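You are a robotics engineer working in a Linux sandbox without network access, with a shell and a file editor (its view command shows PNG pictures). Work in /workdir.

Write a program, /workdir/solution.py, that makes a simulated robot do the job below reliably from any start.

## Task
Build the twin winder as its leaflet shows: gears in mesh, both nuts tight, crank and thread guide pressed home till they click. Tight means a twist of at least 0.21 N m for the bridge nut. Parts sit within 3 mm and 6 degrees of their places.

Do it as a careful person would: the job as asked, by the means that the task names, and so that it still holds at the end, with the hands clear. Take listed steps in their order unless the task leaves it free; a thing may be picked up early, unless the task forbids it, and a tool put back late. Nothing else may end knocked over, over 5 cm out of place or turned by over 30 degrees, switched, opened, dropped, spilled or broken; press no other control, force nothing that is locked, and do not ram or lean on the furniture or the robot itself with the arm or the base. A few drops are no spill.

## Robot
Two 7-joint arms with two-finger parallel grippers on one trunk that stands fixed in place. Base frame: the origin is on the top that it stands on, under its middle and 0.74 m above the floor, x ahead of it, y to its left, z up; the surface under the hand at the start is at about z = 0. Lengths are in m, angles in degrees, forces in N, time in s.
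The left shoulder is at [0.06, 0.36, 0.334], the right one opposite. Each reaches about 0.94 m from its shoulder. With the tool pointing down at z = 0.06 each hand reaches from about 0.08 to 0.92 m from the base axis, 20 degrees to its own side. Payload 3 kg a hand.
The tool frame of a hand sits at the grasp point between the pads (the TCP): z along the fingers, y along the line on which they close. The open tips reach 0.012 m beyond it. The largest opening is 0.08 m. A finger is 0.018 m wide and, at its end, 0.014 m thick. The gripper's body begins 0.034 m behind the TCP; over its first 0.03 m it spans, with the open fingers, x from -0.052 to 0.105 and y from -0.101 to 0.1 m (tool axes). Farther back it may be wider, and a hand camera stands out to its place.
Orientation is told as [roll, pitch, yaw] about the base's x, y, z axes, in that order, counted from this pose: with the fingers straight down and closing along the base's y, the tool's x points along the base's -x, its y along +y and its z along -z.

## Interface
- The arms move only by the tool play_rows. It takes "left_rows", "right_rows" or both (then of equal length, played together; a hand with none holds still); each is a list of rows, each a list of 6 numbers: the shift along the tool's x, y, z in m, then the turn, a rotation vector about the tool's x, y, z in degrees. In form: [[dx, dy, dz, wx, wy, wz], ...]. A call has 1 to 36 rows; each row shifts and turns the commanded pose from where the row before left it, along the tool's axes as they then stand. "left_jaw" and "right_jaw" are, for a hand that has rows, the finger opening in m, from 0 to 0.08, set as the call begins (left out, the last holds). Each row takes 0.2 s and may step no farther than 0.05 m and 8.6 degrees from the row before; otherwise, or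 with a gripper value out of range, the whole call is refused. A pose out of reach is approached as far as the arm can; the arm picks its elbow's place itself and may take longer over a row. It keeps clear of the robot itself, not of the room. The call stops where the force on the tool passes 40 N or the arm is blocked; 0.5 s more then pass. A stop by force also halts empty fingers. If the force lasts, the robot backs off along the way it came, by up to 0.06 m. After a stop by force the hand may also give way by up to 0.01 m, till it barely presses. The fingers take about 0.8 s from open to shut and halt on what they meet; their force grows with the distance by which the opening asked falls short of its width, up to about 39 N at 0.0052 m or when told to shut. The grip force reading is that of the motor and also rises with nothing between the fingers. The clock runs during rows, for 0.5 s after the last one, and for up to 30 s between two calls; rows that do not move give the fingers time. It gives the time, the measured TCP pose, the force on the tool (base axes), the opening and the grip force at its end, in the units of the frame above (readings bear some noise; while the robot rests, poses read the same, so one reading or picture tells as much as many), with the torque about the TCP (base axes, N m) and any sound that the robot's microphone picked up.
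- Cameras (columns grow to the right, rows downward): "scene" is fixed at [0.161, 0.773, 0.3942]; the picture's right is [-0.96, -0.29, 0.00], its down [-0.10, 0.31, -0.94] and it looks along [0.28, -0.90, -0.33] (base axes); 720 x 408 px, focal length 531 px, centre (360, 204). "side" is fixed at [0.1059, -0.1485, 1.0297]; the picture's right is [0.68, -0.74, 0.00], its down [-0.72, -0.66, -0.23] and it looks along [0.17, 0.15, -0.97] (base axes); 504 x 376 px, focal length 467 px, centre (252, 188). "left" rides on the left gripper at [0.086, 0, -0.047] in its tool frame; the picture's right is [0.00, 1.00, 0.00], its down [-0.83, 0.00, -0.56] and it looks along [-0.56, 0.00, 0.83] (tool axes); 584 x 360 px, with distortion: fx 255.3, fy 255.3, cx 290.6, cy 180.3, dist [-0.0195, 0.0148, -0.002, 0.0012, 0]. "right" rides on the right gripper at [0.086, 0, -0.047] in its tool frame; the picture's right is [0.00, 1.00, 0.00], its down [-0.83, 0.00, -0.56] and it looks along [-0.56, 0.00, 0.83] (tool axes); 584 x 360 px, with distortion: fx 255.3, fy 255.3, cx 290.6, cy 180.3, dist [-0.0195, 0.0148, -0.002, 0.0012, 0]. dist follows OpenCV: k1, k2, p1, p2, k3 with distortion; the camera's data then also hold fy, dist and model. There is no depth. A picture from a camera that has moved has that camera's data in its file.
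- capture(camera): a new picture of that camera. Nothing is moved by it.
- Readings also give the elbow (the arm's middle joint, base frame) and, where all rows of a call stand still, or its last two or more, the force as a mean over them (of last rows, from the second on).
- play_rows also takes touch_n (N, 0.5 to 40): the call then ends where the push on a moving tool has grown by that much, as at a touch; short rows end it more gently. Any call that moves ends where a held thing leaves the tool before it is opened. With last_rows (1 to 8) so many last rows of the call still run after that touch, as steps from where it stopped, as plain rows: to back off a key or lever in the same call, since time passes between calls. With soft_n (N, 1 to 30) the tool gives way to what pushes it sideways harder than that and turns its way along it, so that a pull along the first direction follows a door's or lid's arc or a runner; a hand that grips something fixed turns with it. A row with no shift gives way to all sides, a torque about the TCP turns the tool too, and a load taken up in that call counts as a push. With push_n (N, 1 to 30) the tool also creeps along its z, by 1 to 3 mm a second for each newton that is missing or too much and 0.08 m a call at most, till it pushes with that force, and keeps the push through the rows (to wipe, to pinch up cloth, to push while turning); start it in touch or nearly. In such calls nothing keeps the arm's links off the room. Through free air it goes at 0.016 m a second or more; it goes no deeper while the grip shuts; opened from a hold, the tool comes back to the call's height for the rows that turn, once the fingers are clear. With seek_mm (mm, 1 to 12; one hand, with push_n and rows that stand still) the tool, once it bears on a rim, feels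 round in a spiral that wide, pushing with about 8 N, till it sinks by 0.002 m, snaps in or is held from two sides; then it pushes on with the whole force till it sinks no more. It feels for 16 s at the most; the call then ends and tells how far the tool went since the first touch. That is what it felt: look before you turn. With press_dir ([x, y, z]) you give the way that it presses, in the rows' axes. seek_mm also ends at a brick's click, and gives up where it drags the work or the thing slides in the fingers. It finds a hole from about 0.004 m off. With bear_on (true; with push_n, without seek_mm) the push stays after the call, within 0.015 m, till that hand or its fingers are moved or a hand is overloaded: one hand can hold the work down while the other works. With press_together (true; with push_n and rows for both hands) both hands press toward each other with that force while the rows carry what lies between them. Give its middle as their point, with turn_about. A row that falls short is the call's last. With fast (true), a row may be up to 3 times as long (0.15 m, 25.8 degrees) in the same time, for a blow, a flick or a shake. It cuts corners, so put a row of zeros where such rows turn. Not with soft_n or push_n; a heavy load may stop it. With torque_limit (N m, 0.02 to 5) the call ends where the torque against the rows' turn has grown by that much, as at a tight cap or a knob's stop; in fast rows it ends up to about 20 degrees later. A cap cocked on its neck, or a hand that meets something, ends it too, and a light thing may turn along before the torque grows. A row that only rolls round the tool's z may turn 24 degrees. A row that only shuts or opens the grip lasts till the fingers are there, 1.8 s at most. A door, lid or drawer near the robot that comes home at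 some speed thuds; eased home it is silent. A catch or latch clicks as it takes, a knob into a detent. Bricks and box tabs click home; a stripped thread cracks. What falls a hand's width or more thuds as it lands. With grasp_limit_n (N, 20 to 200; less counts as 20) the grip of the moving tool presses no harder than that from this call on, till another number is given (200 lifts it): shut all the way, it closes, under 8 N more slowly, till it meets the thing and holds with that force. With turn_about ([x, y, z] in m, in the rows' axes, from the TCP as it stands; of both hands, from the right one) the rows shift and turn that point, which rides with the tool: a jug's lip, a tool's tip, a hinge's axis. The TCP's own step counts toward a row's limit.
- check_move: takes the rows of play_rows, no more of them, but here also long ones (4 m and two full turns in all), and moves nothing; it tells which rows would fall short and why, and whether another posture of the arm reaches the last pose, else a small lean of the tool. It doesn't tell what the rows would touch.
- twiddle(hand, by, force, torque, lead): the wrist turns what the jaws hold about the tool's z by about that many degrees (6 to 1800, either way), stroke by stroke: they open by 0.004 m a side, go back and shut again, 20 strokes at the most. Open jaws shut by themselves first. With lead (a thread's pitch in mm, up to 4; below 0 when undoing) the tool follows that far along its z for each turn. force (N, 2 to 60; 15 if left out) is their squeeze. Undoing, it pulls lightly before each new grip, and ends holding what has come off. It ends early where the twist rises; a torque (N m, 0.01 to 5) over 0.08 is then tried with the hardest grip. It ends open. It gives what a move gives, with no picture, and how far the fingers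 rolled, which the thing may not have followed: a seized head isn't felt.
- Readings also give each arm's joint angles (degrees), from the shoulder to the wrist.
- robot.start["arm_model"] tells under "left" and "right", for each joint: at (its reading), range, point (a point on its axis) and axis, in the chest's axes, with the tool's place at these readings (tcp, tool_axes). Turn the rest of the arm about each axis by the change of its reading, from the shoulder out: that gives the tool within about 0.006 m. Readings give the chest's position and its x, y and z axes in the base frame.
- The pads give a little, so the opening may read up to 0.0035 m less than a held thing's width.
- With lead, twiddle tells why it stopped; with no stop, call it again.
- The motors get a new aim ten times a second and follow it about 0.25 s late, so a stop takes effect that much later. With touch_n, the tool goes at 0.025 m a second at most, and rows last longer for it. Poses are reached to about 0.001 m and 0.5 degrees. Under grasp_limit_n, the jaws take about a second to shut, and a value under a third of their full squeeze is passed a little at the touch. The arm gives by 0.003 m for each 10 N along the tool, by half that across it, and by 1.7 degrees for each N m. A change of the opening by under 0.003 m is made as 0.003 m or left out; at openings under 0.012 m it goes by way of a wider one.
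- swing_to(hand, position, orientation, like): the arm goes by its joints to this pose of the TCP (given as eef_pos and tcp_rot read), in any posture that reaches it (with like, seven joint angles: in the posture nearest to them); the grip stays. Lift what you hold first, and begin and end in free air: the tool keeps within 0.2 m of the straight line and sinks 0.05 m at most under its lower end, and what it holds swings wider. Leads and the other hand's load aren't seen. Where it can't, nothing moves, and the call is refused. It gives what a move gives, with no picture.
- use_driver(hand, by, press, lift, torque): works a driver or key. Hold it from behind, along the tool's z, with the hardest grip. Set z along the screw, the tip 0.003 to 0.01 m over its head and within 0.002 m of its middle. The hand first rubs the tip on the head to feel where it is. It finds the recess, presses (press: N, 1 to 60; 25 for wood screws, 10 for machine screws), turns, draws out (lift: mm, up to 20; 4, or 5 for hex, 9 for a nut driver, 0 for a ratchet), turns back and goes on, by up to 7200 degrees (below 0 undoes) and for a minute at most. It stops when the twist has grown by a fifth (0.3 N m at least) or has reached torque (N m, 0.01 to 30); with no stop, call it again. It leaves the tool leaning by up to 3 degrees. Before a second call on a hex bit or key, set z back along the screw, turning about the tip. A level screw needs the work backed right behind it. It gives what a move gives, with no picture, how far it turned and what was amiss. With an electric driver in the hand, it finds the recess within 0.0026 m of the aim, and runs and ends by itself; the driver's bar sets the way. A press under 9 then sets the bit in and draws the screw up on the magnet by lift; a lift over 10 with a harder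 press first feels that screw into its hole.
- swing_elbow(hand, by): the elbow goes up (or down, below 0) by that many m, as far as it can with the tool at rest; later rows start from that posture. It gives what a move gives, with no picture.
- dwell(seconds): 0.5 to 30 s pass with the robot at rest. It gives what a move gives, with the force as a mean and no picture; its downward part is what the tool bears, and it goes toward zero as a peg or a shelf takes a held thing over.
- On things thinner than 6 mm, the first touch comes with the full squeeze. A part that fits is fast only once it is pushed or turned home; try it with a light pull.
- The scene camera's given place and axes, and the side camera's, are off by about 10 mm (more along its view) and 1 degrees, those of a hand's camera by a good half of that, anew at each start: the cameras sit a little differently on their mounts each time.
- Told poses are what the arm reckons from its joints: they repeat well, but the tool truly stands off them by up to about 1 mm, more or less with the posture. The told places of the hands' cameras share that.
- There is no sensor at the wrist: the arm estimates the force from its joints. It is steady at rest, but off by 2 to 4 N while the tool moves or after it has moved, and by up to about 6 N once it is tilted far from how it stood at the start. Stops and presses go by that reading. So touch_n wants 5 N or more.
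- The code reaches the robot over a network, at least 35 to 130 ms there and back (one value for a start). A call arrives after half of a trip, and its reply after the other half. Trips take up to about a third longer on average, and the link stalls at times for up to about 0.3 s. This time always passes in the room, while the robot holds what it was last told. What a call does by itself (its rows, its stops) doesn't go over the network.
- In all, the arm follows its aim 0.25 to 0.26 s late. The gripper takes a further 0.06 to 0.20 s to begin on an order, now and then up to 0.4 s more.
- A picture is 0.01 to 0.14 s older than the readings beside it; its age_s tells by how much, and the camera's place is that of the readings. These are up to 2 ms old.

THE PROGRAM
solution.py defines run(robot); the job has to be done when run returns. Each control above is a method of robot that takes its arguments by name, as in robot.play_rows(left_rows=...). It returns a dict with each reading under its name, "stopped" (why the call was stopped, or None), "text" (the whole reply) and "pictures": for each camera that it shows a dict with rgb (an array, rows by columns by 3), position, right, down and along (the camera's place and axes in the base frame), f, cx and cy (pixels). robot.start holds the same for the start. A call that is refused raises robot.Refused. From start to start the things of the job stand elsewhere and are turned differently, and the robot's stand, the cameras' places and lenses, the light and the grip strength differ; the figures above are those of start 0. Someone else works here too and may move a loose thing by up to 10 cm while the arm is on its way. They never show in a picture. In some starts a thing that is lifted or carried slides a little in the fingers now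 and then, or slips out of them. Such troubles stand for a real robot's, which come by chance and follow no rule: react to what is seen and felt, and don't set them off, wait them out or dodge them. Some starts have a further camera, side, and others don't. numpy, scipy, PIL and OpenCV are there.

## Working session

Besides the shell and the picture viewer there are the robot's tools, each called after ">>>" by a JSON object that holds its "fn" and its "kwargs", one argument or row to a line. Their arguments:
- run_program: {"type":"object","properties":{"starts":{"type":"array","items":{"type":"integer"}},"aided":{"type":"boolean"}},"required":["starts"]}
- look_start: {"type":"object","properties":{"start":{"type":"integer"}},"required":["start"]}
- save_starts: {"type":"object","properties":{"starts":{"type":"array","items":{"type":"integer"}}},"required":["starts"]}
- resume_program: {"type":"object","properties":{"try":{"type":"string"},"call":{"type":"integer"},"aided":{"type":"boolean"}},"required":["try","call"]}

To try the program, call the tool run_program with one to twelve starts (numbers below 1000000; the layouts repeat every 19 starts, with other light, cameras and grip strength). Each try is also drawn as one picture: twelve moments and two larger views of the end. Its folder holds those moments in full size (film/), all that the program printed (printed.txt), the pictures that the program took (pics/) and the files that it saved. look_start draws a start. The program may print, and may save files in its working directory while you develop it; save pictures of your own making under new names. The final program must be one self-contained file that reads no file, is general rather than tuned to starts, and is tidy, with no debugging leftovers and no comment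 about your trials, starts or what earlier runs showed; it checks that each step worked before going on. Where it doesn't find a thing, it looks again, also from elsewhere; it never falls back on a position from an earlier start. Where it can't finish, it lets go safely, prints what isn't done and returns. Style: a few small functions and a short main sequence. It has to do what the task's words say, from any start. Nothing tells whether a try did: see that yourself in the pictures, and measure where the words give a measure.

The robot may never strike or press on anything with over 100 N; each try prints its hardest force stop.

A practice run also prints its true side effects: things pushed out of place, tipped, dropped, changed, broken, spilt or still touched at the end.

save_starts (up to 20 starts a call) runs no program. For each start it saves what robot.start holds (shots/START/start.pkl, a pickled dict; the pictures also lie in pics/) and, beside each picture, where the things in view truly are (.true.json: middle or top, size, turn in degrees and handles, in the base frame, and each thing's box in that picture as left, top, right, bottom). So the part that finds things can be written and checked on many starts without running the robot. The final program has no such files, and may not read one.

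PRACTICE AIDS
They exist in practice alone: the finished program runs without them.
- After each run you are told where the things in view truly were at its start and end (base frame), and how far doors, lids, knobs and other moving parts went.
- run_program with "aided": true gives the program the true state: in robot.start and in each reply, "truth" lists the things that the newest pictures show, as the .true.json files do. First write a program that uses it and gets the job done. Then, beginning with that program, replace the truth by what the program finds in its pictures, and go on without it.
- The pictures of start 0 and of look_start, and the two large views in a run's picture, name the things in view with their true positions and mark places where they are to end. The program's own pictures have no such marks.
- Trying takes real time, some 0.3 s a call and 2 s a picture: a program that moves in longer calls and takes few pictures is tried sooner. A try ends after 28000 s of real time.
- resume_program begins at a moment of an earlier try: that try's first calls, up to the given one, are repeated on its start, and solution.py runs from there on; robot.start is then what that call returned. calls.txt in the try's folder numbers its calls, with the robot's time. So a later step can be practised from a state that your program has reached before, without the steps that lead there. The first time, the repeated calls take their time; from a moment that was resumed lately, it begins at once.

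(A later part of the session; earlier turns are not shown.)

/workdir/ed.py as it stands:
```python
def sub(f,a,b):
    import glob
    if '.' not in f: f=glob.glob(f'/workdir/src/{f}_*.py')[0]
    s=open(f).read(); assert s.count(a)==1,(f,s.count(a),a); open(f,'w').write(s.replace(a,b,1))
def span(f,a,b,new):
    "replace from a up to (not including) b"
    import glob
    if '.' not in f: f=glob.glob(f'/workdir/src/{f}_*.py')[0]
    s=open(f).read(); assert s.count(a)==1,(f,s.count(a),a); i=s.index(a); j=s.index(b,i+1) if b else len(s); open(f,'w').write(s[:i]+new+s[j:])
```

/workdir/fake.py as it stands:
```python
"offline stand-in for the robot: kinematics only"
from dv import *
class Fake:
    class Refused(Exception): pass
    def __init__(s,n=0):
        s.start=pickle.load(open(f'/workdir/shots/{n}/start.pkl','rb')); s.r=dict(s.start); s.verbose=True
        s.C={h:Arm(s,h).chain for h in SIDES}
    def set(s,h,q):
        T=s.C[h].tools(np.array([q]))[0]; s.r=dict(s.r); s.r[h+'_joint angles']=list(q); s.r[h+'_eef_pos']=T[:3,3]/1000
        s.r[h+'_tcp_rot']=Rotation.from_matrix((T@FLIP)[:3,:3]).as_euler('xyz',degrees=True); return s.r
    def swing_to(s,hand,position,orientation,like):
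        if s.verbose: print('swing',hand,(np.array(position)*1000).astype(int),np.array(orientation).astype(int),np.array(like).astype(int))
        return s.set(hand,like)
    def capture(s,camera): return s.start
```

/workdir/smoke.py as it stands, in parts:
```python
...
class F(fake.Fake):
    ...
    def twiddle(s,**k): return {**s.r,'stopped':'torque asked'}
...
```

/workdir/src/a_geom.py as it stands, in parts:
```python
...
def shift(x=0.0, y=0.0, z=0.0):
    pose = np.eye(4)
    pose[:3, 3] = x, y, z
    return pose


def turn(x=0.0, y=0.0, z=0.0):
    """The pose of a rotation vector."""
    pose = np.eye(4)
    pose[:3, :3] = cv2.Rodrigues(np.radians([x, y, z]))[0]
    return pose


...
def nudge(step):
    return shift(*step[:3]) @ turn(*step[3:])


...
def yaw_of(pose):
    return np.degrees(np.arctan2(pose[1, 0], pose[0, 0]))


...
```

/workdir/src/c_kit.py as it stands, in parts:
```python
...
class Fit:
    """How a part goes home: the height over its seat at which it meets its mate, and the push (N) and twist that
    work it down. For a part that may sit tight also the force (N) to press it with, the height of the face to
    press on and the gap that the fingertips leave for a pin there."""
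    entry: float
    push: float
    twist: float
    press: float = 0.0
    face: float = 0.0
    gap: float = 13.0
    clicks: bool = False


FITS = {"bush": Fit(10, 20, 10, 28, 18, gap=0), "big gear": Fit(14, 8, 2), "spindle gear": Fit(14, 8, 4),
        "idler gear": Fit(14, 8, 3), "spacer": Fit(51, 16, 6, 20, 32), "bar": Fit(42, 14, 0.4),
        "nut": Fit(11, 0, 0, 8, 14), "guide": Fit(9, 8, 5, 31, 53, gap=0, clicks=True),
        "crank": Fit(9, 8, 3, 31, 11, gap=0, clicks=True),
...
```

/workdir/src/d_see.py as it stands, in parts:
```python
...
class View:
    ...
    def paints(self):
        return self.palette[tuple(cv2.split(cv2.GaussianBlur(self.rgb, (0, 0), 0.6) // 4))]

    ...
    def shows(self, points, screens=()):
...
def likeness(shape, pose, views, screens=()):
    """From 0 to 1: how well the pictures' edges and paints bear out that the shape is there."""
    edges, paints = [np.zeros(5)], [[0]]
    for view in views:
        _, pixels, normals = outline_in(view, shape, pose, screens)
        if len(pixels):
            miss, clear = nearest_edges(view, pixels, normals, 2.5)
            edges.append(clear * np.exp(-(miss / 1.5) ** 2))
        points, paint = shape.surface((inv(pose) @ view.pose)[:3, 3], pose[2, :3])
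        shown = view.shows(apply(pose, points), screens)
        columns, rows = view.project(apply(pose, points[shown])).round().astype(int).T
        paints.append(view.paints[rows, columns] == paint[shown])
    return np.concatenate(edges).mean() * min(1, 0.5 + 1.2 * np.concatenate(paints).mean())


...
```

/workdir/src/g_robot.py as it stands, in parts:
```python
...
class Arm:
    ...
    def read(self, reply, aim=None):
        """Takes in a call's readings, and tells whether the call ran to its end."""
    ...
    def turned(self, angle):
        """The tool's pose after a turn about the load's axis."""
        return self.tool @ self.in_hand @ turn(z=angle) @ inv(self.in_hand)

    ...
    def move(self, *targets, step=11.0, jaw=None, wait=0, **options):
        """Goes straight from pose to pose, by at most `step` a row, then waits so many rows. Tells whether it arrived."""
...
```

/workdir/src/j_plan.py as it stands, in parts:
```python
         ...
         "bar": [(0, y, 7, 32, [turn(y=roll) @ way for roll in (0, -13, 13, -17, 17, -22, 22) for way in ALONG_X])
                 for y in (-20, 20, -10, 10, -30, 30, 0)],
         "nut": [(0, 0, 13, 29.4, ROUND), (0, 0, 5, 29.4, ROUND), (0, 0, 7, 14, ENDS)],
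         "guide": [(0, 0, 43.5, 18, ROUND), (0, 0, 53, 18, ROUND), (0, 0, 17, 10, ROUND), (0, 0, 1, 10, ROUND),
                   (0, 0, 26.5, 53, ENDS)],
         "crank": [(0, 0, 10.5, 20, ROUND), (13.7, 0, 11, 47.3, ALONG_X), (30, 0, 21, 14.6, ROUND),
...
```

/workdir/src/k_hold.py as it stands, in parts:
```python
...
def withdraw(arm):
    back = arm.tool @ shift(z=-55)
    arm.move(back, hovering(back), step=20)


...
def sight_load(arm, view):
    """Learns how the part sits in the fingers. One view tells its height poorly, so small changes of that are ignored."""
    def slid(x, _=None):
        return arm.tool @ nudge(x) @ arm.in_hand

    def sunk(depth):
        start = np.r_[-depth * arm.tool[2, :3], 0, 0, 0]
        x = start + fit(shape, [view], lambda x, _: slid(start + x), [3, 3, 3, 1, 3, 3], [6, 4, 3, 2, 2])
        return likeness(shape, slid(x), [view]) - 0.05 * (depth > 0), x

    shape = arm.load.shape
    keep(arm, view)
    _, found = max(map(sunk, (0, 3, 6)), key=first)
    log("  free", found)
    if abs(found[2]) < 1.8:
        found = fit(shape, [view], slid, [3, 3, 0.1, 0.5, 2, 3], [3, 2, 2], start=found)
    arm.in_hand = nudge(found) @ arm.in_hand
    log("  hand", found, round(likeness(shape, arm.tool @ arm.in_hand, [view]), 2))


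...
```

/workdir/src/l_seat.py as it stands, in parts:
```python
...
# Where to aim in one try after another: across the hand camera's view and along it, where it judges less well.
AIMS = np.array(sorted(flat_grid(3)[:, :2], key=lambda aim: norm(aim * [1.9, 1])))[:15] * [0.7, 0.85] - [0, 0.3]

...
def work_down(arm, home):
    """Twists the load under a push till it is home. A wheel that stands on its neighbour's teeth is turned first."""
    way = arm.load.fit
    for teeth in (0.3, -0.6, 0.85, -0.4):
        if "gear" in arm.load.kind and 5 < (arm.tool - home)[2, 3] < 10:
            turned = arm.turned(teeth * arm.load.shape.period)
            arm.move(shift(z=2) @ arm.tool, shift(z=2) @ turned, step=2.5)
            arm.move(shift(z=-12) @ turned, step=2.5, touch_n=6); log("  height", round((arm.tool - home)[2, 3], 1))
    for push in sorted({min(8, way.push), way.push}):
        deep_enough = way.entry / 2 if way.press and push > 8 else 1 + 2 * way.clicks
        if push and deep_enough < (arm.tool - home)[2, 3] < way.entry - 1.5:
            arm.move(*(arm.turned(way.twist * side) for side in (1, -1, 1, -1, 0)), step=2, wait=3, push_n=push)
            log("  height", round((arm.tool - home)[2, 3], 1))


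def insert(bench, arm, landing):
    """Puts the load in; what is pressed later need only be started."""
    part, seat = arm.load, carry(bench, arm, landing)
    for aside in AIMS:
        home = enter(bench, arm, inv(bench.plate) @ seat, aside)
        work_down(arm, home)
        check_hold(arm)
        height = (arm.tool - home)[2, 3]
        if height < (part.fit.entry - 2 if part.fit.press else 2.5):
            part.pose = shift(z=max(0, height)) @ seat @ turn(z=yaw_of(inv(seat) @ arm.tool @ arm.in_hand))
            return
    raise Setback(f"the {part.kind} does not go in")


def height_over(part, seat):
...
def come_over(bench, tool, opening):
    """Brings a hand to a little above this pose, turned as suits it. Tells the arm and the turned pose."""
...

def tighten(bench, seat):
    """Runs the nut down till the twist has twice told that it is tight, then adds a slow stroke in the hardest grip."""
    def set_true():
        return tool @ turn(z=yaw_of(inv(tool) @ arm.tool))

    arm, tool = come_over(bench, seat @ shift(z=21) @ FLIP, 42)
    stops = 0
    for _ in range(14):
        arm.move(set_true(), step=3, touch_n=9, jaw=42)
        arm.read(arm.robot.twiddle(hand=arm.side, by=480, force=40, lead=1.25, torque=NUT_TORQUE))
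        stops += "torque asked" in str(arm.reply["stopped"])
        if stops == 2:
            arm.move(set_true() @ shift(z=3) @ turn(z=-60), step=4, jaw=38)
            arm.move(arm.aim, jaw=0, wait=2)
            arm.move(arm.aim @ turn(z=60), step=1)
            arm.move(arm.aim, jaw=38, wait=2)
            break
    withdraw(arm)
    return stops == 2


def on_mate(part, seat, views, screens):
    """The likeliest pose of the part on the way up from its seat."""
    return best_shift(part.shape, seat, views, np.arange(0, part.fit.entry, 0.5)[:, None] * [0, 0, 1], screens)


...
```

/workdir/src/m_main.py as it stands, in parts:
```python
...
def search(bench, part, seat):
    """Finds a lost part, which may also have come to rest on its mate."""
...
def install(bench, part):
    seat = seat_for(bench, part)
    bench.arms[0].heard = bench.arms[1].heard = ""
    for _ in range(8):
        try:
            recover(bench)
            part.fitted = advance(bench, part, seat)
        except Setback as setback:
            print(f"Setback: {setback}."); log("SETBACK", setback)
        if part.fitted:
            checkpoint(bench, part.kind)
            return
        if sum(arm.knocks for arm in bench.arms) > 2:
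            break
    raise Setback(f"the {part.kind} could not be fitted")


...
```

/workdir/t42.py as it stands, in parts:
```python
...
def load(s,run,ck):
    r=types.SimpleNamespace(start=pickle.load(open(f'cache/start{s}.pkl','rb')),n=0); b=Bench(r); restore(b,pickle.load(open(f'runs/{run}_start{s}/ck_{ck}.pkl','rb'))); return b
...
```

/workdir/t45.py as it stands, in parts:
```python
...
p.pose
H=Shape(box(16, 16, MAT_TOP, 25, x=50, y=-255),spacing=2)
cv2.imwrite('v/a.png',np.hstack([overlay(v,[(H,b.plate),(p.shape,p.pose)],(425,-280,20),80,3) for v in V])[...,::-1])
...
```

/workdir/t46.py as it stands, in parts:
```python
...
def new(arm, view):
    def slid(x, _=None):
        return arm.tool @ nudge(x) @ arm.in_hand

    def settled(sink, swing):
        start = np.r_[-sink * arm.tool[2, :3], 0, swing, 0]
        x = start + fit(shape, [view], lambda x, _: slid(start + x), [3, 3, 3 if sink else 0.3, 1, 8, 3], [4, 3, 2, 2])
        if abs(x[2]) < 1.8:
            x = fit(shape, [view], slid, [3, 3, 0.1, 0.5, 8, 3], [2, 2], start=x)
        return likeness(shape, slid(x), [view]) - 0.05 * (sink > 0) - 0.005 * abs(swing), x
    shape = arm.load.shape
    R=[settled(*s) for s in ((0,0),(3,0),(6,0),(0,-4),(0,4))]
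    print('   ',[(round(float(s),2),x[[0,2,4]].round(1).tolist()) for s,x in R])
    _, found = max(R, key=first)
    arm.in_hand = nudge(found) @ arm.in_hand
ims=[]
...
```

```bash
cd /workdir && cp -r src src_old6 && cat > /tmp/e1.py <<'EOF'
from ed import *
sub('c','"guide": Fit(9, 8, 5, 31, 53, gap=0, clicks=True),','"guide": Fit(9, 8, 5, 31, 52, gap=0, clicks=True, tries=5),')
sub('c','''    clicks: bool = False
''','''    clicks: bool = False
    tries: int = 15
''')
sub('c','box(16, 16, MAT_TOP, 25, x=50, y=-255)','box(17.5, 17, MAT_TOP, 25.5, x=50.5, y=-255)')
sub('j','''(0, 0, 53, 18, ROUND), (0, 0, 17, 10, ROUND), (0, 0, 1, 10, ROUND),
                   (0, 0, 26.5, 53, ENDS)],''','''(0, 0, 52, 18, ROUND), (0, 0, 17, 10, ROUND), (0, 0, 1, 10, ROUND),
                   (0, 0, 26, 52, ENDS)],''')
sub('j','for y in (-20, 20, -10, 10, -30, 30, 0)]','for y in (-20, 20, -25, 25, -15, 15, -10, 10, -30, 30, 0)]')
span('k','    _, found = max(map(sunk, (0, 3, 6)), key=first)','    arm.in_hand = nudge(found) @ arm.in_hand','''    if arm.load.kind == "guide":  # It swings easily between the pads, and its bare tip hardly shows.
        found = fit(shape, [view], slid, [3, 3, 0.2, 0.5, 8, 3], [4, 3, 2, 2, 2, 2])
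    else:
        _, found = max(map(sunk, (0, 3, 6)), key=first)
        log("  free", found)
        if abs(found[2]) < 1.8:
            found = fit(shape, [view], slid, [3, 3, 0.1, 0.5, 2, 3], [3, 2, 2], start=found)
''')
sub('l','''key=lambda aim: norm(aim * [1.9, 1])))[:15] * [0.7''','''key=lambda aim: norm(aim * [1.9, 1]))) * [0.7''')
sub('l','    for aside in AIMS:\n','    for aside in AIMS[:part.fit.tries]:\n')
sub('l','''arm.tool @ arm.in_hand))
            return
    raise''','''arm.tool @ arm.in_hand))
            return
        if 1.2 < height - part.fit.entry < 8:  # It bore early, so it hangs lower in the fingers than was thought.
            arm.in_hand = inv(arm.tool) @ shift(z=part.fit.entry - height) @ arm.tool @ arm.in_hand
    raise''')
sub('d','''    edges, paints = [np.zeros(5)], [[0]]
''','''    edges, paints = [np.zeros(5)], [[0]]
''')
sub('d','''    return np.concatenate(edges).mean() * min(1, 0.5 + 1.2 * np.concatenate(paints).mean())''','''    edges, paints = np.concatenate(edges), np.concatenate(paints)
    return edges.sum() / max(len(edges), 20 * len(views)) * min(1, 0.5 + 1.2 * paints.mean())''')
span('l','    for push in sorted({min(8, way.push), way.push}):','            arm.move(*(arm.turned(way.twist','''    for push, deep_enough in ((8, 0.8), (13, 0.8), (way.push, way.entry / 2)):
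        if push <= way.push and deep_enough + 2.2 * way.clicks < (arm.tool - home)[2, 3] < way.entry - 1.5:
''')
sub('m','for _ in range(8):','for _ in range(12):')
EOF
PYTHONPATH=. python3 /tmp/e1.py; grep -h "twidd" runs/034_start{36,39,40}/log.txt | cut -c1-330 | head -30; grep -A8 -h "torque asked" runs/034_start36/log.txt | cut -c1-260 | head -40
```

```text
    #327 t673.0 w1760 twidd r {'by': 480, 'force': 40, 'lead': 1.25, 'torque': 0.26} [268.1 130.1  85.1] F [1.1, -0.9, -0.3] gap 44.5 fingers rolled: 480.0 | strokes: 5 -29.4
    #329 t704.9 w1863 twidd r {'by': 480, 'force': 40, 'lead': 1.25, 'torque': 0.26} [267.4 130.1  85. ] F [-0.9, -1.4, -0.1] gap 44.5 fingers rolled: 480.0 | strokes: 4 80.4
    #331 t745.5 w1977 twidd r {'by': 480, 'force': 40, 'lead': 1.25, 'torque': 0.26} [267.5 130.1  85.7] F [-0.1, 0.7, 0.4] gap 44.5 fingers rolled: 480.0 | strokes: 4 25.1
    #333 t787.0 w2095 twidd r {'by': 480, 'force': 40, 'lead': 1.25, 'torque': 0.26} [267.2 129.6  85.8] F [1.1, -0.6, 0.6] gap 44.5 fingers rolled: 480.0 | strokes: 5 -30.0
    #335 t814.9 w2180 twidd r {'by': 480, 'force': 40, 'lead': 1.25, 'torque': 0.26} [267.2 129.9  85.8] F [0.7, -1.3, -0.3] gap 44.2 fingers rolled: 250.0 | strokes: 4 | stopped: the twist at the wrist rose to the torque asked for -14.7
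    #337 t828.0 w2220 twidd r {'by': 480, 'force': 40, 'lead': 1.25, 'torque': 0.26} [267.3 130.   86.4] F [0.6, -0.7, -0.7] gap 44.2 fingers rolled: 2.0 | strokes: 2 | stopped: the twist at the wrist rose to the torque asked for -12.6
    #367 t919.6 w2450 twidd l {'by': 480, 'force': 40, 'lead': 1.25, 'torque': 0.26} [267.5 -70.3  84.2] F [0.8, 2.1, -1.8] gap 44.5 fingers rolled: 480.0 | strokes: 4 -83.2
    #369 t951.6 w2558 twidd l {'by': 480, 'force': 40, 'lead': 1.25, 'torque': 0.26} [267.2 -70.4  84. ] F [0.1, 1.6, -1.1] gap 44.5 fingers rolled: 480.0 | strokes: 4 -184.1
    #371 t991.8 w2670 twidd l {'by': 480, 'force': 40, 'lead': 1.25, 'torque': 0.26} [267.2 -69.9  83.8] F [1.5, 0.2, -1.6] gap 44.5 fingers rolled: 480.0 | strokes: 4 -129.5
    #373 t1032.0 w2783 twidd l {'by': 480, 'force': 40, 'lead': 1.25, 'torque': 0.26} [267.5 -69.9  84.8] F [-0.3, 1.3, -1.5] gap 44.5 fingers rolled: 480.0 | strokes: 4 -77.6
    #375 t1059.1 w2862 twidd l {'by': 480, 'force': 40, 'lead': 1.25, 'torque': 0.26} [267.4 -70.   85.7] F [1.6, 0.3, -2.9] gap 44.2 fingers rolled: 236.0 | strokes: 4 | stopped: the twist at the wrist rose to the torque asked for -93.6
    #377 t1072.0 w2901 twidd l {'by': 480, 'force': 40, 'lead': 1.25, 'torque': 0.26} [268.4 -70.3  85.3] F [0.5, 0.4, -3.5] gap 44.2 fingers rolled: 1.0 | strokes: 2 | stopped: the twist at the wrist rose to the torque asked for -96.1
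    #323 t673.5 w1597 twidd l {'by': 480, 'force': 40, 'lead': 1.25, 'torque': 0.26} [267.5  30.6  82.8] F [-0.2, 0.6, -0.3] gap 45.4 fingers rolled: 480.0 | strokes: 5 -29.3
    #325 t706.0 w1705 twidd l {'by': 480, 'force': 40, 'lead': 1.25, 'torque': 0.26} [267.6  30.   83.7] F [0.0, 1.0, -1.7] gap 45.0 fingers rolled: 480.0 | strokes: 4 -135.2
    #327 t747.4 w1825 twidd l {'by': 480, 'force': 40, 'lead': 1.25, 'torque': 0.26} [267.3  30.1  83.9] F [-0.5, 1.4, -1.5] gap 45.0 fingers rolled: 480.0 | strokes: 4 -78.5
    #329 t780.4 w1932 twidd l {'by': 480, 'force': 40, 'lead': 1.25, 'torque': 0.26} [267.4  30.8  84.5] F [0.7, 1.6, 0.2] gap 45.0 fingers rolled: 480.0 | strokes: 4 -180.1
    #331 t818.7 w2052 twidd l {'by': 480, 'force': 40, 'lead': 1.25, 'torque': 0.26} [267.4  31.   85.4] F [-0.2, 2.6, -0.6] gap 45.0 fingers rolled: 229.0 | strokes: 4 | stopped: the twist at the wrist rose to the torque asked for -41.5
    #333 t821.1 w2057 twidd l {'by': 480, 'force': 40, 'lead': 1.25, 'torque': 0.26} [267.2  30.5  85.3] F [-1.8, 2.9, 1.8] gap 28.1 | stopped: the force on the tool passed its limit at 49 N (the readings are from after the stop)| fingers rolled: 0.0 | strokes: 0 -40.7
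    #335 t823.3 w2064 twidd l {'by': 480, 'force': 40, 'lead': 1.25, 'torque': 0.26} [267.3  30.7  85.2] F [-0.2, 2.7, -0.2] gap 28.1 | stopped: the force on the tool passed its limit at 40 N (the readings are from after the stop)| fingers rolled: 0.0 | strokes: 0 -40.9
    #337 t825.7 w2072 twidd l {'by': 480, 'force': 40, 'lead': 1.25, 'torque': 0.26} [267.2  30.2  85.2] F [0.6, 2.6, -0.2] gap 28.1 | stopped: the force on the tool passed its limit at 45 N (the readings are from after the stop)| fingers rolled: 0.0 | strokes: 0 -40.9
    #339 t827.9 w2079 twidd l {'by': 480, 'force': 40, 'lead': 1.25, 'torque': 0.26} [267.3  30.3  85.1] F [0.0, 2.4, 0.5] gap 28.1 | stopped: the force on the tool passed its limit at 40 N (the readings are from after the stop)| fingers rolled: 0.0 | strokes: 0 -41.1
    #341 t830.4 w2086 twidd l {'by': 480, 'force': 40, 'lead': 1.25, 'torque': 0.26} [266.9  30.7  85.2] F [0.3, 1.2, -0.6] gap 28.1 | stopped: the force on the tool passed its limit at 46 N (the readings are from after the stop)| fingers rolled: 0.0 | strokes: 0 -41.3
    #343 t832.8 w2094 twidd l {'by': 480, 'force': 40, 'lead': 1.25, 'torque': 0.26} [266.9  30.3  85.1] F [0.4, 1.2, -0.7] gap 28.1 | stopped: the force on the tool passed its limit at 82 N (the readings are from after the stop)| fingers rolled: 0.0 | strokes: 0 -41.4
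    #345 t835.1 w2101 twidd l {'by': 480, 'force': 40, 'lead': 1.25, 'torque': 0.26} [266.7  30.4  85.4] F [0.2, 1.8, -0.7] gap 28.1 | stopped: the force on the tool passed its limit at 40 N (the readings are from after the stop)| fingers rolled: 0.0 | strokes: 0 -40.7
    #347 t848.5 w2151 twidd l {'by': 480, 'force': 40, 'lead': 1.25, 'torque': 0.26} [267.1  31.1  85.1] F [0.5, 1.1, -0.3] gap 44.3 | fingers rolled: 2.0 | strokes: 2 | stopped: the twist at the wrist rose to the torque asked for -43.9
    #394 t967.5 w2422 twidd l {'by': 480, 'force': 40, 'lead': 1.25, 'torque': 0.26} [ 267.8 -168.8   84.1] F [0.5, 1.5, -0.6] gap 44.6 | fingers rolled: 480.0 | strokes: 4 -77.6
    #396 t999.5 w2562 twidd l {'by': 480, 'force': 40, 'lead': 1.25, 'torque': 0.26} [ 266.9 -168.9   83.2] F [-0.7, 2.0, -0.5] gap 44.3 | fingers rolled: 480.0 | strokes: 4 -182.7
    #398 t1039.7 w2674 twidd l {'by': 480, 'force': 40, 'lead': 1.25, 'torque': 0.26} [ 267.2 -169.2   83.4] F [0.3, 2.2, -0.6] gap 44.3 | fingers rolled: 480.0 | strokes: 4 -127.4
    #400 t1080.0 w2792 twidd l {'by': 480, 'force': 40, 'lead': 1.25, 'torque': 0.26} [ 267.1 -168.9   83.8] F [-0.3, 0.4, 0.4] gap 44.3 | fingers rolled: 480.0 | strokes: 4 -73.9
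    #402 t1107.8 w2882 twidd l {'by': 480, 'force': 40, 'lead': 1.25, 'torque': 0.26} [ 267.2 -168.9   85.3] F [-1.1, 1.5, -0.9] gap 44.3 | fingers rolled: 236.0 | strokes: 4 | stopped: the twist at the wrist rose to the torque asked for -84.4
    #335 t814.9 w2180 twidd r {'by': 480, 'force': 40, 'lead': 1.25, 'torque': 0.26} [267.2 129.9  85.8] F [0.7, -1.3, -0.3] gap 44.2 fingers rolled: 250.0 | strokes: 4 | stopped: the twist at the wrist rose to the torque asked for -14.7
    #336 t816.2 w2181 play_ r {'touch_n': 9, 'right_jaw': 0.042} [267.2 130.1  86.6] F [0.8, -2.0, -0.4] gap 41.3 
    #337 t828.0 w2220 twidd r {'by': 480, 'force': 40, 'lead': 1.25, 'torque': 0.26} [267.3 130.   86.4] F [0.6, -0.7, -0.7] gap 44.2 fingers rolled: 2.0 | strokes: 2 | stopped: the twist at the wrist rose to the torque asked for -12.6
    #338 t830.2 w2222 play_ r {'right_jaw': 0.038} [267.  130.2  83.6] F [0.4, -0.6, 0.4] gap 38.2 
    #339 t831.8 w2229 play_ r {'right_jaw': 0.0} [266.8 130.   83.6] F [-0.6, -1.2, 0.5] gap 28.5 
    #340 t838.4 w2265 play_ r  [267.1 130.2  83.4] F [0.3, -1.5, 0.5] gap 28.5 
    #341 t839.8 w2270 play_ r {'right_jaw': 0.038} [267.1 130.2  83.3] F [0.1, -1.4, 0.4] gap 38.5 
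    #342 t841.4 w2271 play_ r  [266.4 130.4 175.1] F [1.2, 0.0, -0.2] gap 38.5 
    #343 t843.2 w2273 swing r  [267.7 129.9 174.5] F [0.1, -0.5, -0.7] gap 38.5 
    #344 t845.0 w2275 play_ r {'right_jaw': 0.013} [267.6 129.8 113.1] F [1.4, 0.9, 0.9] gap 13.5 
    #345 t849.6 w2286 play_ r {'touch_n': 8} [267.5 129.7  91.4] F [1.5, -0.3, 1.4] gap 13.5 STOP 20: touch
--
    #375 t1059.1 w2862 twidd l {'by': 480, 'force': 40, 'lead': 1.25, 'torque': 0.26} [267.4 -70.   85.7] F [1.6, 0.3, -2.9] gap 44.2 fingers rolled: 236.0 | strokes: 4 | stopped: the twist at the wrist rose to the torque asked for -93.6
    #376 t1059.9 w2863 play_ l {'touch_n': 9, 'left_jaw': 0.042} [268.4 -70.3  85.5] F [1.7, 0.5, -2.7] gap 41.3 
    #377 t1072.0 w2901 twidd l {'by': 480, 'force': 40, 'lead': 1.25, 'torque': 0.26} [268.4 -70.3  85.3] F [0.5, 0.4, -3.5] gap 44.2 fingers rolled: 1.0 | strokes: 2 | stopped: the twist at the wrist rose to the torque asked for -96.1
    #378 t1074.2 w2903 play_ l {'left_jaw': 0.038} [268.3 -70.1  82.8] F [-0.1, 1.1, -2.3] gap 38.2 
    #379 t1075.6 w2909 play_ l {'left_jaw': 0.0} [267.6 -69.8  82.3] F [-2.4, 3.3, -2.1] gap 28.5 
    #380 t1082.2 w2941 play_ l  [268.9 -70.3  82.5] F [-0.6, -0.5, -1.3] gap 28.5 
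    #381 t1083.6 w2944 play_ l {'left_jaw': 0.038} [268.8 -70.3  82.5] F [-0.8, 0.0, -1.8] gap 38.5 
    #382 t1085.2 w2945 play_ l  [269.  -70.1 174.8] F [0.6, 0.5, -1.8] gap 38.5 
    #383 t1089.6 w2948 swing l  [268.2 -70.5 175.5] F [0.4, 0.0, -2.3] gap 38.5 
    #384 t1091.4 w2949 play_ l {'left_jaw': 0.013} [268.3 -70.5 112.4] F [-0.4, 0.3, -0.5] gap 13.5 
    #385 t1096.0 w2957 play_ l {'touch_n': 8} [268.2 -71.2  91.2] F [1.1, 1.5, -2.0] gap 13.5 STOP 20: touch
```

```bash
cd /workdir; ls runs/034_start36 | head -30 | tr '\n' ' '; sed -n 338,342p runs/034_start36/calls.txt | cut -c1-300; cat nutlib.py | head -40; grep -l "wrist_torque" runs/*/printed.txt runs/*/log.txt 2>/dev/null | head
```

```text
calls.txt ck_113.pkl ck_132.pkl ck_151.pkl ck_171.pkl ck_189.pkl ck_204.pkl ck_249.pkl ck_267.pkl ck_291.pkl ck_306.pkl ck_346.pkl ck_386.pkl ck_419.pkl ck_443.pkl ck_479.pkl ck_500.pkl ck_520.pkl ck_554.pkl ck_93.pkl film film.png log.txt m104.jpg m117.jpg m123.jpg m136.jpg m142.jpg m158.jpg m166.jpg 338 830.2 s play_rows
339 831.8 s play_rows
340 838.4 s play_rows
341 839.8 s play_rows
342 841.4 s play_rows
from harness import *
def truth(r):
    t=r.get('truth'); t=t['things'] if isinstance(t,dict) else t
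    d={x['name']:x for x in sorted(t,key=lambda x:x['centre'][2])}
    return d['bridge nut']['yaw'],d.get('bridge bar',{'yaw':-90})['yaw'],d['bridge nut']['centre'][2]
def tq(arm,n=4):
    o=[]
    for i in range(n):
        r=arm.robot._r.dwell(seconds=.5); arm.robot.n+=1; o.append(r[arm.side+'_wrist_torque'][2])
    return o
runs/002_start0/printed.txt
runs/005_start0/log.txt
runs/027_start33/log.txt
```

```bash
cd /workdir && python3 - <<'EOF'
import glob,re
for f in sorted(glob.glob('runs/0[23]*_start*/log.txt')):
    T=open(f).read()
    for seg in T.split('== CHECKPOINT'):
        tw=re.findall(r'twidd .*',seg)
        if not tw: continue
        out=[]
        for l in tw:
            r=re.search(r'fingers rolled: (\S+)',l); 
            out.append(f"{float(r[1]):.0f}"+('T' if 'torque asked' in l else 'F' if 'force on' in l else 'N' if 'nothing' in l else '?' if 'stopped' in l else '') if r else 'x')
        s=' '.join(out)
        if not re.fullmatch(r'(480 )+\d+T \dT',s): print(f[5:-8],s)
        else: print(f[5:-8],sum(int(x.rstrip('T')) for x in out),end='; ')
EOF
```

```text
022_start18 1160 890 115T
022_start18 1120 184N 916 30T
022_start2 990 940 479 453T
022_start2 1150 900 156T
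025_start1 480 480 480 480 480 480 480 480 480 287T
025_start1 480 480 480 480 480 480 265T
025_start11 480 340N
025_start16 480 480 480 480 249T
025_start16 480 480 480 480 480 289T
025_start18 480 480 440N
025_start3 480 480 480 480 356T
025_start3 480 480 480 480 480 1T
025_start4 480 480 480 480 314T
025_start4 480 480 480 480 246T
025_start6 480 480 480 480 253T
025_start6 480 480 480 480 213T
026_start19 480 480 480 480 480 354T
026_start19 480 480 480 480 322T 480 480 480 156T
026_start26 480 480 480 480 455T
026_start26 480 480 480 480 480 81T 480 480 480 414T
026_start27 480 480 480 480 401T
026_start27 480 480 480 480 417 480 39T 480 22T
026_start28 480 480 480 480 480 480 480 480 480 403T
026_start28 480 480 480 480 480 374T
026_start29 480 480 480 480 480 480 480 480 480 480 480 480 480 119T
026_start29 480 480 480 480 480 480 480 480 158T
026_start31 480 480 480 480 260T
026_start31 480 480 480 480 251T
026_start32 480 480 480 480 463T
026_start32 480 480 480 480 406T
026_start33 480 480 480 480 480 480 480 480 480 480 390 441T
026_start33 480 480 480 480 480 480 480 121T
026_start34 480 480 480 480 417T
026_start34 480 480 480 480 277T
026_start37 480 480 480 480 480 92T
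026_start37 480 480 480 480 244T
027_start33 480 480 480 480
031_start33 183T 60 11T 2T 2T 60 60 60 60 60 60
032_start33 245T
034_start36 2172; 034_start36 2157; 034_start39 480 480 480 480 229T 0F 0F 0F 0F 0F 0F 0F 2T
034_start39 2157; 034_start40 2166; 034_start40 2173; 034_start41 2159; 034_start41 2146; 034_start42 2164; 034_start42 2148; 034_start43 2142; 034_start43 2183; 034_start44 2165; 034_start44 2147; 034_start45 2162; 034_start45 2173; 034_start46 480 480 480 480 245T 0F 0F 0F 0F 1T
034_start46 2172; 034_start47 2164; 034_start47 2147; 034_start49 480 480 480 480 246T 0F 1T
034_start49 2157; 
```

```bash
cd /workdir && grep -v -E "^\s+#" runs/031_start33/log.txt | cut -c1-200 | tail -22;  grep -v -E "^\s+#" runs/032_start33/log.txt | cut -c1-200 | tail -22
```

```text
TR (-108.0, -90.0, 0.072)
TR (-169.0, -90.0, 0.072)
TR (176.0, -90.0, 0.072)
TR (173.0, -90.0, 0.072)
TR (170.0, -90.0, 0.072)
TR (170.0, -90.0, 0.072)
TR (169.0, -90.0, 0.072)
TR (169.0, -90.0, 0.072)
TR (169.0, -90.0, 0.072)
TR (168.0, -90.0, 0.072)
TR (168.0, -90.0, 0.072)
grip 39.0 28.8
TR 14 2 0.3 True 5.3 -0.23 (159.0, -90.0, 0.072)
TR 14 2 0.4 True 6.1 0.01 (159.0, -90.0, 0.072)
TR 14 2 0.5 True 6.8 0.04 (159.0, -90.0, 0.072)
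TR 14 2 0.6 True 8.1 0.17 (159.0, -90.0, 0.072)
TR 14 2 0.7 False 78.1 0.45 (157.0, -90.0, 0.072)
grip 38.6 29.0
TR 14 8 0.3 True 8.2 0.07 (156.0, -90.0, 0.072)
TR 14 8 0.4 True 10.3 0.09 (156.0, -90.0, 0.072)
TR 14 8 0.5 False 73.9 0.45 (156.0, -90.0, 0.072)
grip 38.8 28.8
TR 17 2 0.3 True 10.1 -0.05 (156.0, -90.0, 0.072)
TR 17 2 0.4 True 11.0 0.0 (156.0, -90.0, 0.072)
TR 17 2 0.5 True 11.5 0.1 (155.0, -90.0, 0.072)
TR 17 2 0.6 True 14.0 -0.05 (155.0, -90.0, 0.072)
TR 17 2 0.7 False 79.4 0.44 (154.0, -90.0, 0.072)
grip 39.1 29.0
TR 14 1 0.3 True 11.4 0.05 (153.0, -90.0, 0.072)
TR 14 1 0.4 True 12.7 0.07 (153.0, -90.0, 0.072)
TR 14 1 0.5 True 13.8 0.09 (153.0, -90.0, 0.072)
TR 14 1 0.6 False 49.2 0.59 (151.0, -90.0, 0.072)
TR 14 1 0.6 False 79.1 0.53 (150.0, -90.0, 0.072)
```

```bash
cd /workdir && cat > /tmp/e2.py <<'EOF'
from ed import *
span('l','def tighten(bench, seat):','def on_mate(','''def tighten(bench, seat):
    """Runs the nut down till it stops and adds a slow stroke in the hardest grip. Tells whether it took the twist."""
    def set_true():
        return tool @ turn(z=yaw_of(inv(tool) @ arm.tool))

    def twist():
        return arm.reply[f"{arm.side}_wrist_torque"][2]

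    arm, tool = come_over(bench, seat @ shift(z=21) @ FLIP, 42)
    for _ in range(14):
        arm.move(set_true(), step=3, touch_n=9, jaw=42)
        if not arm.read(arm.robot.twiddle(hand=arm.side, by=480, force=40, lead=1.25, torque=NUT_TORQUE)):
            break
    reached = "torque asked" in str(arm.reply["stopped"])
    arm.move(set_true() @ shift(z=3) @ turn(z=-60), step=4, jaw=38)
    arm.move(arm.aim, jaw=0, wait=2)
    arm.move(arm.aim @ turn(z=60), step=1)
    borne = twist()
    arm.move(arm.aim, jaw=38, wait=2)
    borne -= twist(); log("  twist", borne, twist())
    withdraw(arm)
    return reached or abs(borne) > NUT_TORQUE


''')
EOF
PYTHONPATH=. python3 /tmp/e2.py; grep -n "def hand_at" -B28 -A12 src/*.py | cut -d- -f3- | cut -c1-160; grep -n "def clearance" -A22 src/b_shape.py; sed -n 1,200p src/b_shape.py | grep -n "self.size\|self.middle\|self.centre\|self.radius"
```

```text
# ---------------------------------------------------------------- the robot's body

SIDES = ("left", "right")
CAMERA_AT, CAMERA_ALONG = np.array([86.0, 0, -47]), np.array([-0.562, 0, 0.827])
PALM = Shape(box(23, 102, -57, -34), box(31, 104, -122, -56), box(12, 19, -74, -39, x=-41),
             box(5, 15, -82, -42.5, x=95), box(12, 15, -80, -48, x=95), box(19.5, 15, -74, -57, x=95),
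             box(30, 7, -102, -62, x=55), rod(47, -290, -100), box(45, 45, -165, -110, x=-22, y=22), spacing=14)
# The trunk and an arm's foot, with the margins that the robot keeps from them.
TRUNK = Shape(rod(52, 0, 80), box(102, 32, 76, 108, x=-25), rod(36, 80, 800), box(70, 20, 100, 800, x=-70), spacing=20)
FOOT = Shape(rod(102, 0, 162), box(80, 102, 0, 120, x=-80), rod(85, 162, 260), spacing=20)


@functools.cache
def fingers(opening):
    return Shape(*(box(half_x, (outer - inner) / 2, foot, top, y=side * (opening + inner + outer) / 2)
                   for side in (-1, 1) for half_x, inner, outer, foot, top in
                   ((9, 0, 14.5, -6.5, 12), (10, 8, 20, -15, -6.5), (10.5, 12, 27, -36, -15))), spacing=5)


src/f_arm.py:21:def hand_at(tool, opening):
    return [(PALM, tool), (fingers(round(opening)), tool)]


def clearance(moving, standing, limit=12.0):
    """The least gap between (shape, poses) pairs and (shape, pose) pairs, for each of the poses."""
    least = np.full(len(moving[0][1]), limit)
    for shape, poses in moving:
        inverses = inv(poses)
        for other, pose in standing:
            small, large, ways = (shape, other, inv(pose) @ poses) if shape.size < other.size else (other, shape, inverses @ pose)
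            near = np.flatnonzero((least > -3) & (large.distance(apply(ways, small.middle[None]))[:, 0] < small.size + limit))
            if len(near):
72:        self.radius = np.array([s.radius for s in solids], float)
74:        self.centre = (self.low + self.high) / 2
75:        self.middle = (self.low.min(0) + self.high.max(0)) / 2
76:        self.half = self.high.max(0) - self.middle
77:        self.size = norm(self.half)
89:                flanks += [(*self.centre[index, :2], z, side * solid.radius) for z in levels for side in (-1, 1)]
92:        self.points = np.float32(np.insert(np.r_[self.rims[:, :3], self.skin[:, :3], self.centre].T, 3, 1, 0))
98:        x, y, z = (abs(points[..., i, None] - self.centre[:, i]) for i in range(3))
99:        half_x, half_y, half_z = (self.high - self.centre).T
100:        side, cap = np.maximum(np.maximum(x - half_x, y - half_y), np.sqrt(x * x + y * y) - self.radius), z - half_z
107:        offset, flat = points[:, None, :2] - self.centre[:, :2], rays[..., :2]
110:        half = np.sqrt(np.maximum(nearest ** 2 - ((offset ** 2).sum(-1) - (self.radius - skin) ** 2) / square, 0))
```

```bash
cd /workdir && awk '/CHECKPOINT 297/{f=1} f' runs/034_start35/log.txt | grep -v -E "capture|swing" | cut -c1-190 | head -50; cat t42.py | head -30
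```

```text
== CHECKPOINT 297 spacer
plan bar [415. -70.  19.] 0 seat 0 5.0 left slant 13 12 at [ -1. -20.  13.] 46 [ 61  13  -8 128 -16  31 -21]
    #300 t582.2 w1319 play_ l {'left_jaw': 0.046} [406.9 -89.5  68.6] F [-0.3, 1.5, 1.0] gap 46.2 
  locate 0.81 [-0.19 -0.44  0.03] [-0.02 -0.    0.05]
    #302 t584.9 w1322 play_ l {'touch_n': 9} [414.7 -90.3  30.9] F [-0.9, 1.3, 0.5] gap 46.2 
    #303 t586.5 w1329 play_ l {'left_jaw': 0.0} [414.8 -90.4  30.9] F [-0.5, 1.1, 0.7] gap 32.4 
    #304 t588.4 w1334 play_ l  [414.9 -89.6 158.8] F [0.1, 1.8, -1.2] gap 0.0 STOP 8: the held thing left the tool
SETBACK the bar has slipped
    #305 t589.8 w1335 play_ l  [402.5 -89.8 211.9] F [-0.4, 1.6, 0.1] gap 0.0 
on mate 0.22 [-0.27  0.05  7.08] 6
found bar [415.76 -72.55  19.54   0.04  -0.01   1.09] 0.8281515962225929
plan bar [416. -73.  20.] 0 seat 0 14.1 left slant 19 19 at [-1. 31. 13.] 46 [ 48   6   0 145   0   8 -42]
    #320 t619.2 w1379 play_ l {'left_jaw': 0.046} [406.9 -32.1  67.8] F [-1.5, 2.3, -0.2] gap 46.0 
  locate 0.75 [-0.45  0.37  0.06] [-0.02  0.   -0.1 ]
    #322 t621.8 w1384 play_ l {'touch_n': 9} [414.5 -40.9  32. ] F [-0.4, 2.6, 1.4] gap 46.0 
    #323 t623.2 w1391 play_ l {'left_jaw': 0.0} [414.4 -40.8  31.9] F [-0.2, 2.9, 1.5] gap 32.0 
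    #324 t624.9 w1395 play_ l  [414.1 -40.8 136.9] F [-0.3, 0.7, -1.5] gap 0.0 STOP 6: the held thing left the tool
SETBACK the bar has slipped
    #325 t626.3 w1397 play_ l  [401.7 -27.1 189. ] F [-1.6, 0.6, -0.6] gap 0.0 
on mate 0.2 [0.97 0.88 8.96] 4
found bar [423.55 -69.98  19.63   0.01  -0.01   0.61] 0.7948923813611677
SETBACK the bar is out of reach
on mate 0.19 [0.  0.7 5. ] 5
found bar [423.19 -70.14  19.61  -0.02   0.     0.65] 0.8164762686032304
SETBACK the bar is out of reach
on mate 0.2 [0.32 0.12 7.37] 5
found bar [423.3  -70.26  19.6    0.03   0.     0.61] 0.8194833672859534
SETBACK the bar is out of reach
on mate 0.19 [0.01 0.1  7.44] 5
found bar [423.32 -70.12  19.46   0.03   0.01   0.59] 0.8175995850118329
SETBACK the bar is out of reach
on mate 0.2 [0.19 0.62 4.49] 5
found bar [423.34 -70.14  19.5    0.04   0.01   0.59] 0.812699851011278
SETBACK the bar is out of reach
on mate 0.21 [-0.08  0.32  5.02] 5
found bar [423.3  -70.08  19.42   0.03   0.01   0.59] 0.8222798290745064
SETBACK the bar is out of reach
from harness import *
import fake,types
def load(s,run,ck):
    r=types.SimpleNamespace(start=pickle.load(open(f'cache/start{s}.pkl','rb')),n=0); b=Bench(r); restore(b,pickle.load(open(f'runs/{run}_start{s}/ck_{ck}.pkl','rb'))); return b
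def views(b,s,run,lo,hi,gap=25):
    V=[]
    for f in sorted(glob.glob(f'runs/{run}_start{s}/pics/*.png')):
        n,side=f.split('/')[-1][:-4].split('_')
        if lo<=int(n)<=hi and side in SIDES:
            j=json.load(open(f[:-3]+'json')); j['rgb']=cv2.imread(f)[...,::-1]; arm=b.arms[SIDES.index(side)]
            v=View(j,arm); cam=shift(*CAMERA_AT); cam[:3,:3]=np.c_[[0,1,0],np.cross(CAMERA_ALONG,[0,1,0]),CAMERA_ALONG]
            v.screens=[(fingers(gap),arm.told_error@v.told@inv(cam))]+b.tall_things(); V.append(v)
    return V
COL=np.array([(0,0,0),(200,160,0),(255,255,255),(0,160,0),(255,120,0),(200,0,0),(220,170,120),(150,150,120),(80,80,60),(90,40,30),(140,80,30),(0,0,200),(120,200,120)],np.uint8)
if __name__=='__main__':
    b=load(42,'034',390); V=views(b,42,'034',532,543); g=b.parts[13]; g.pose=None
    p=np.array([336,299,45.])
    ims=[overlay(v,[],p,30,3) for v in V]; W=[copy.copy(v) for v in V]
    for w in W: w.rgb=COL[w.paints]
    cv2.imwrite('v/a.png',np.vstack([np.hstack(ims),np.hstack([overlay(v,[],p,30,3) for v in W])])[...,::-1])
    cl=PaintCloud(V,b.ground); print(cl.lumps(2,9))
```

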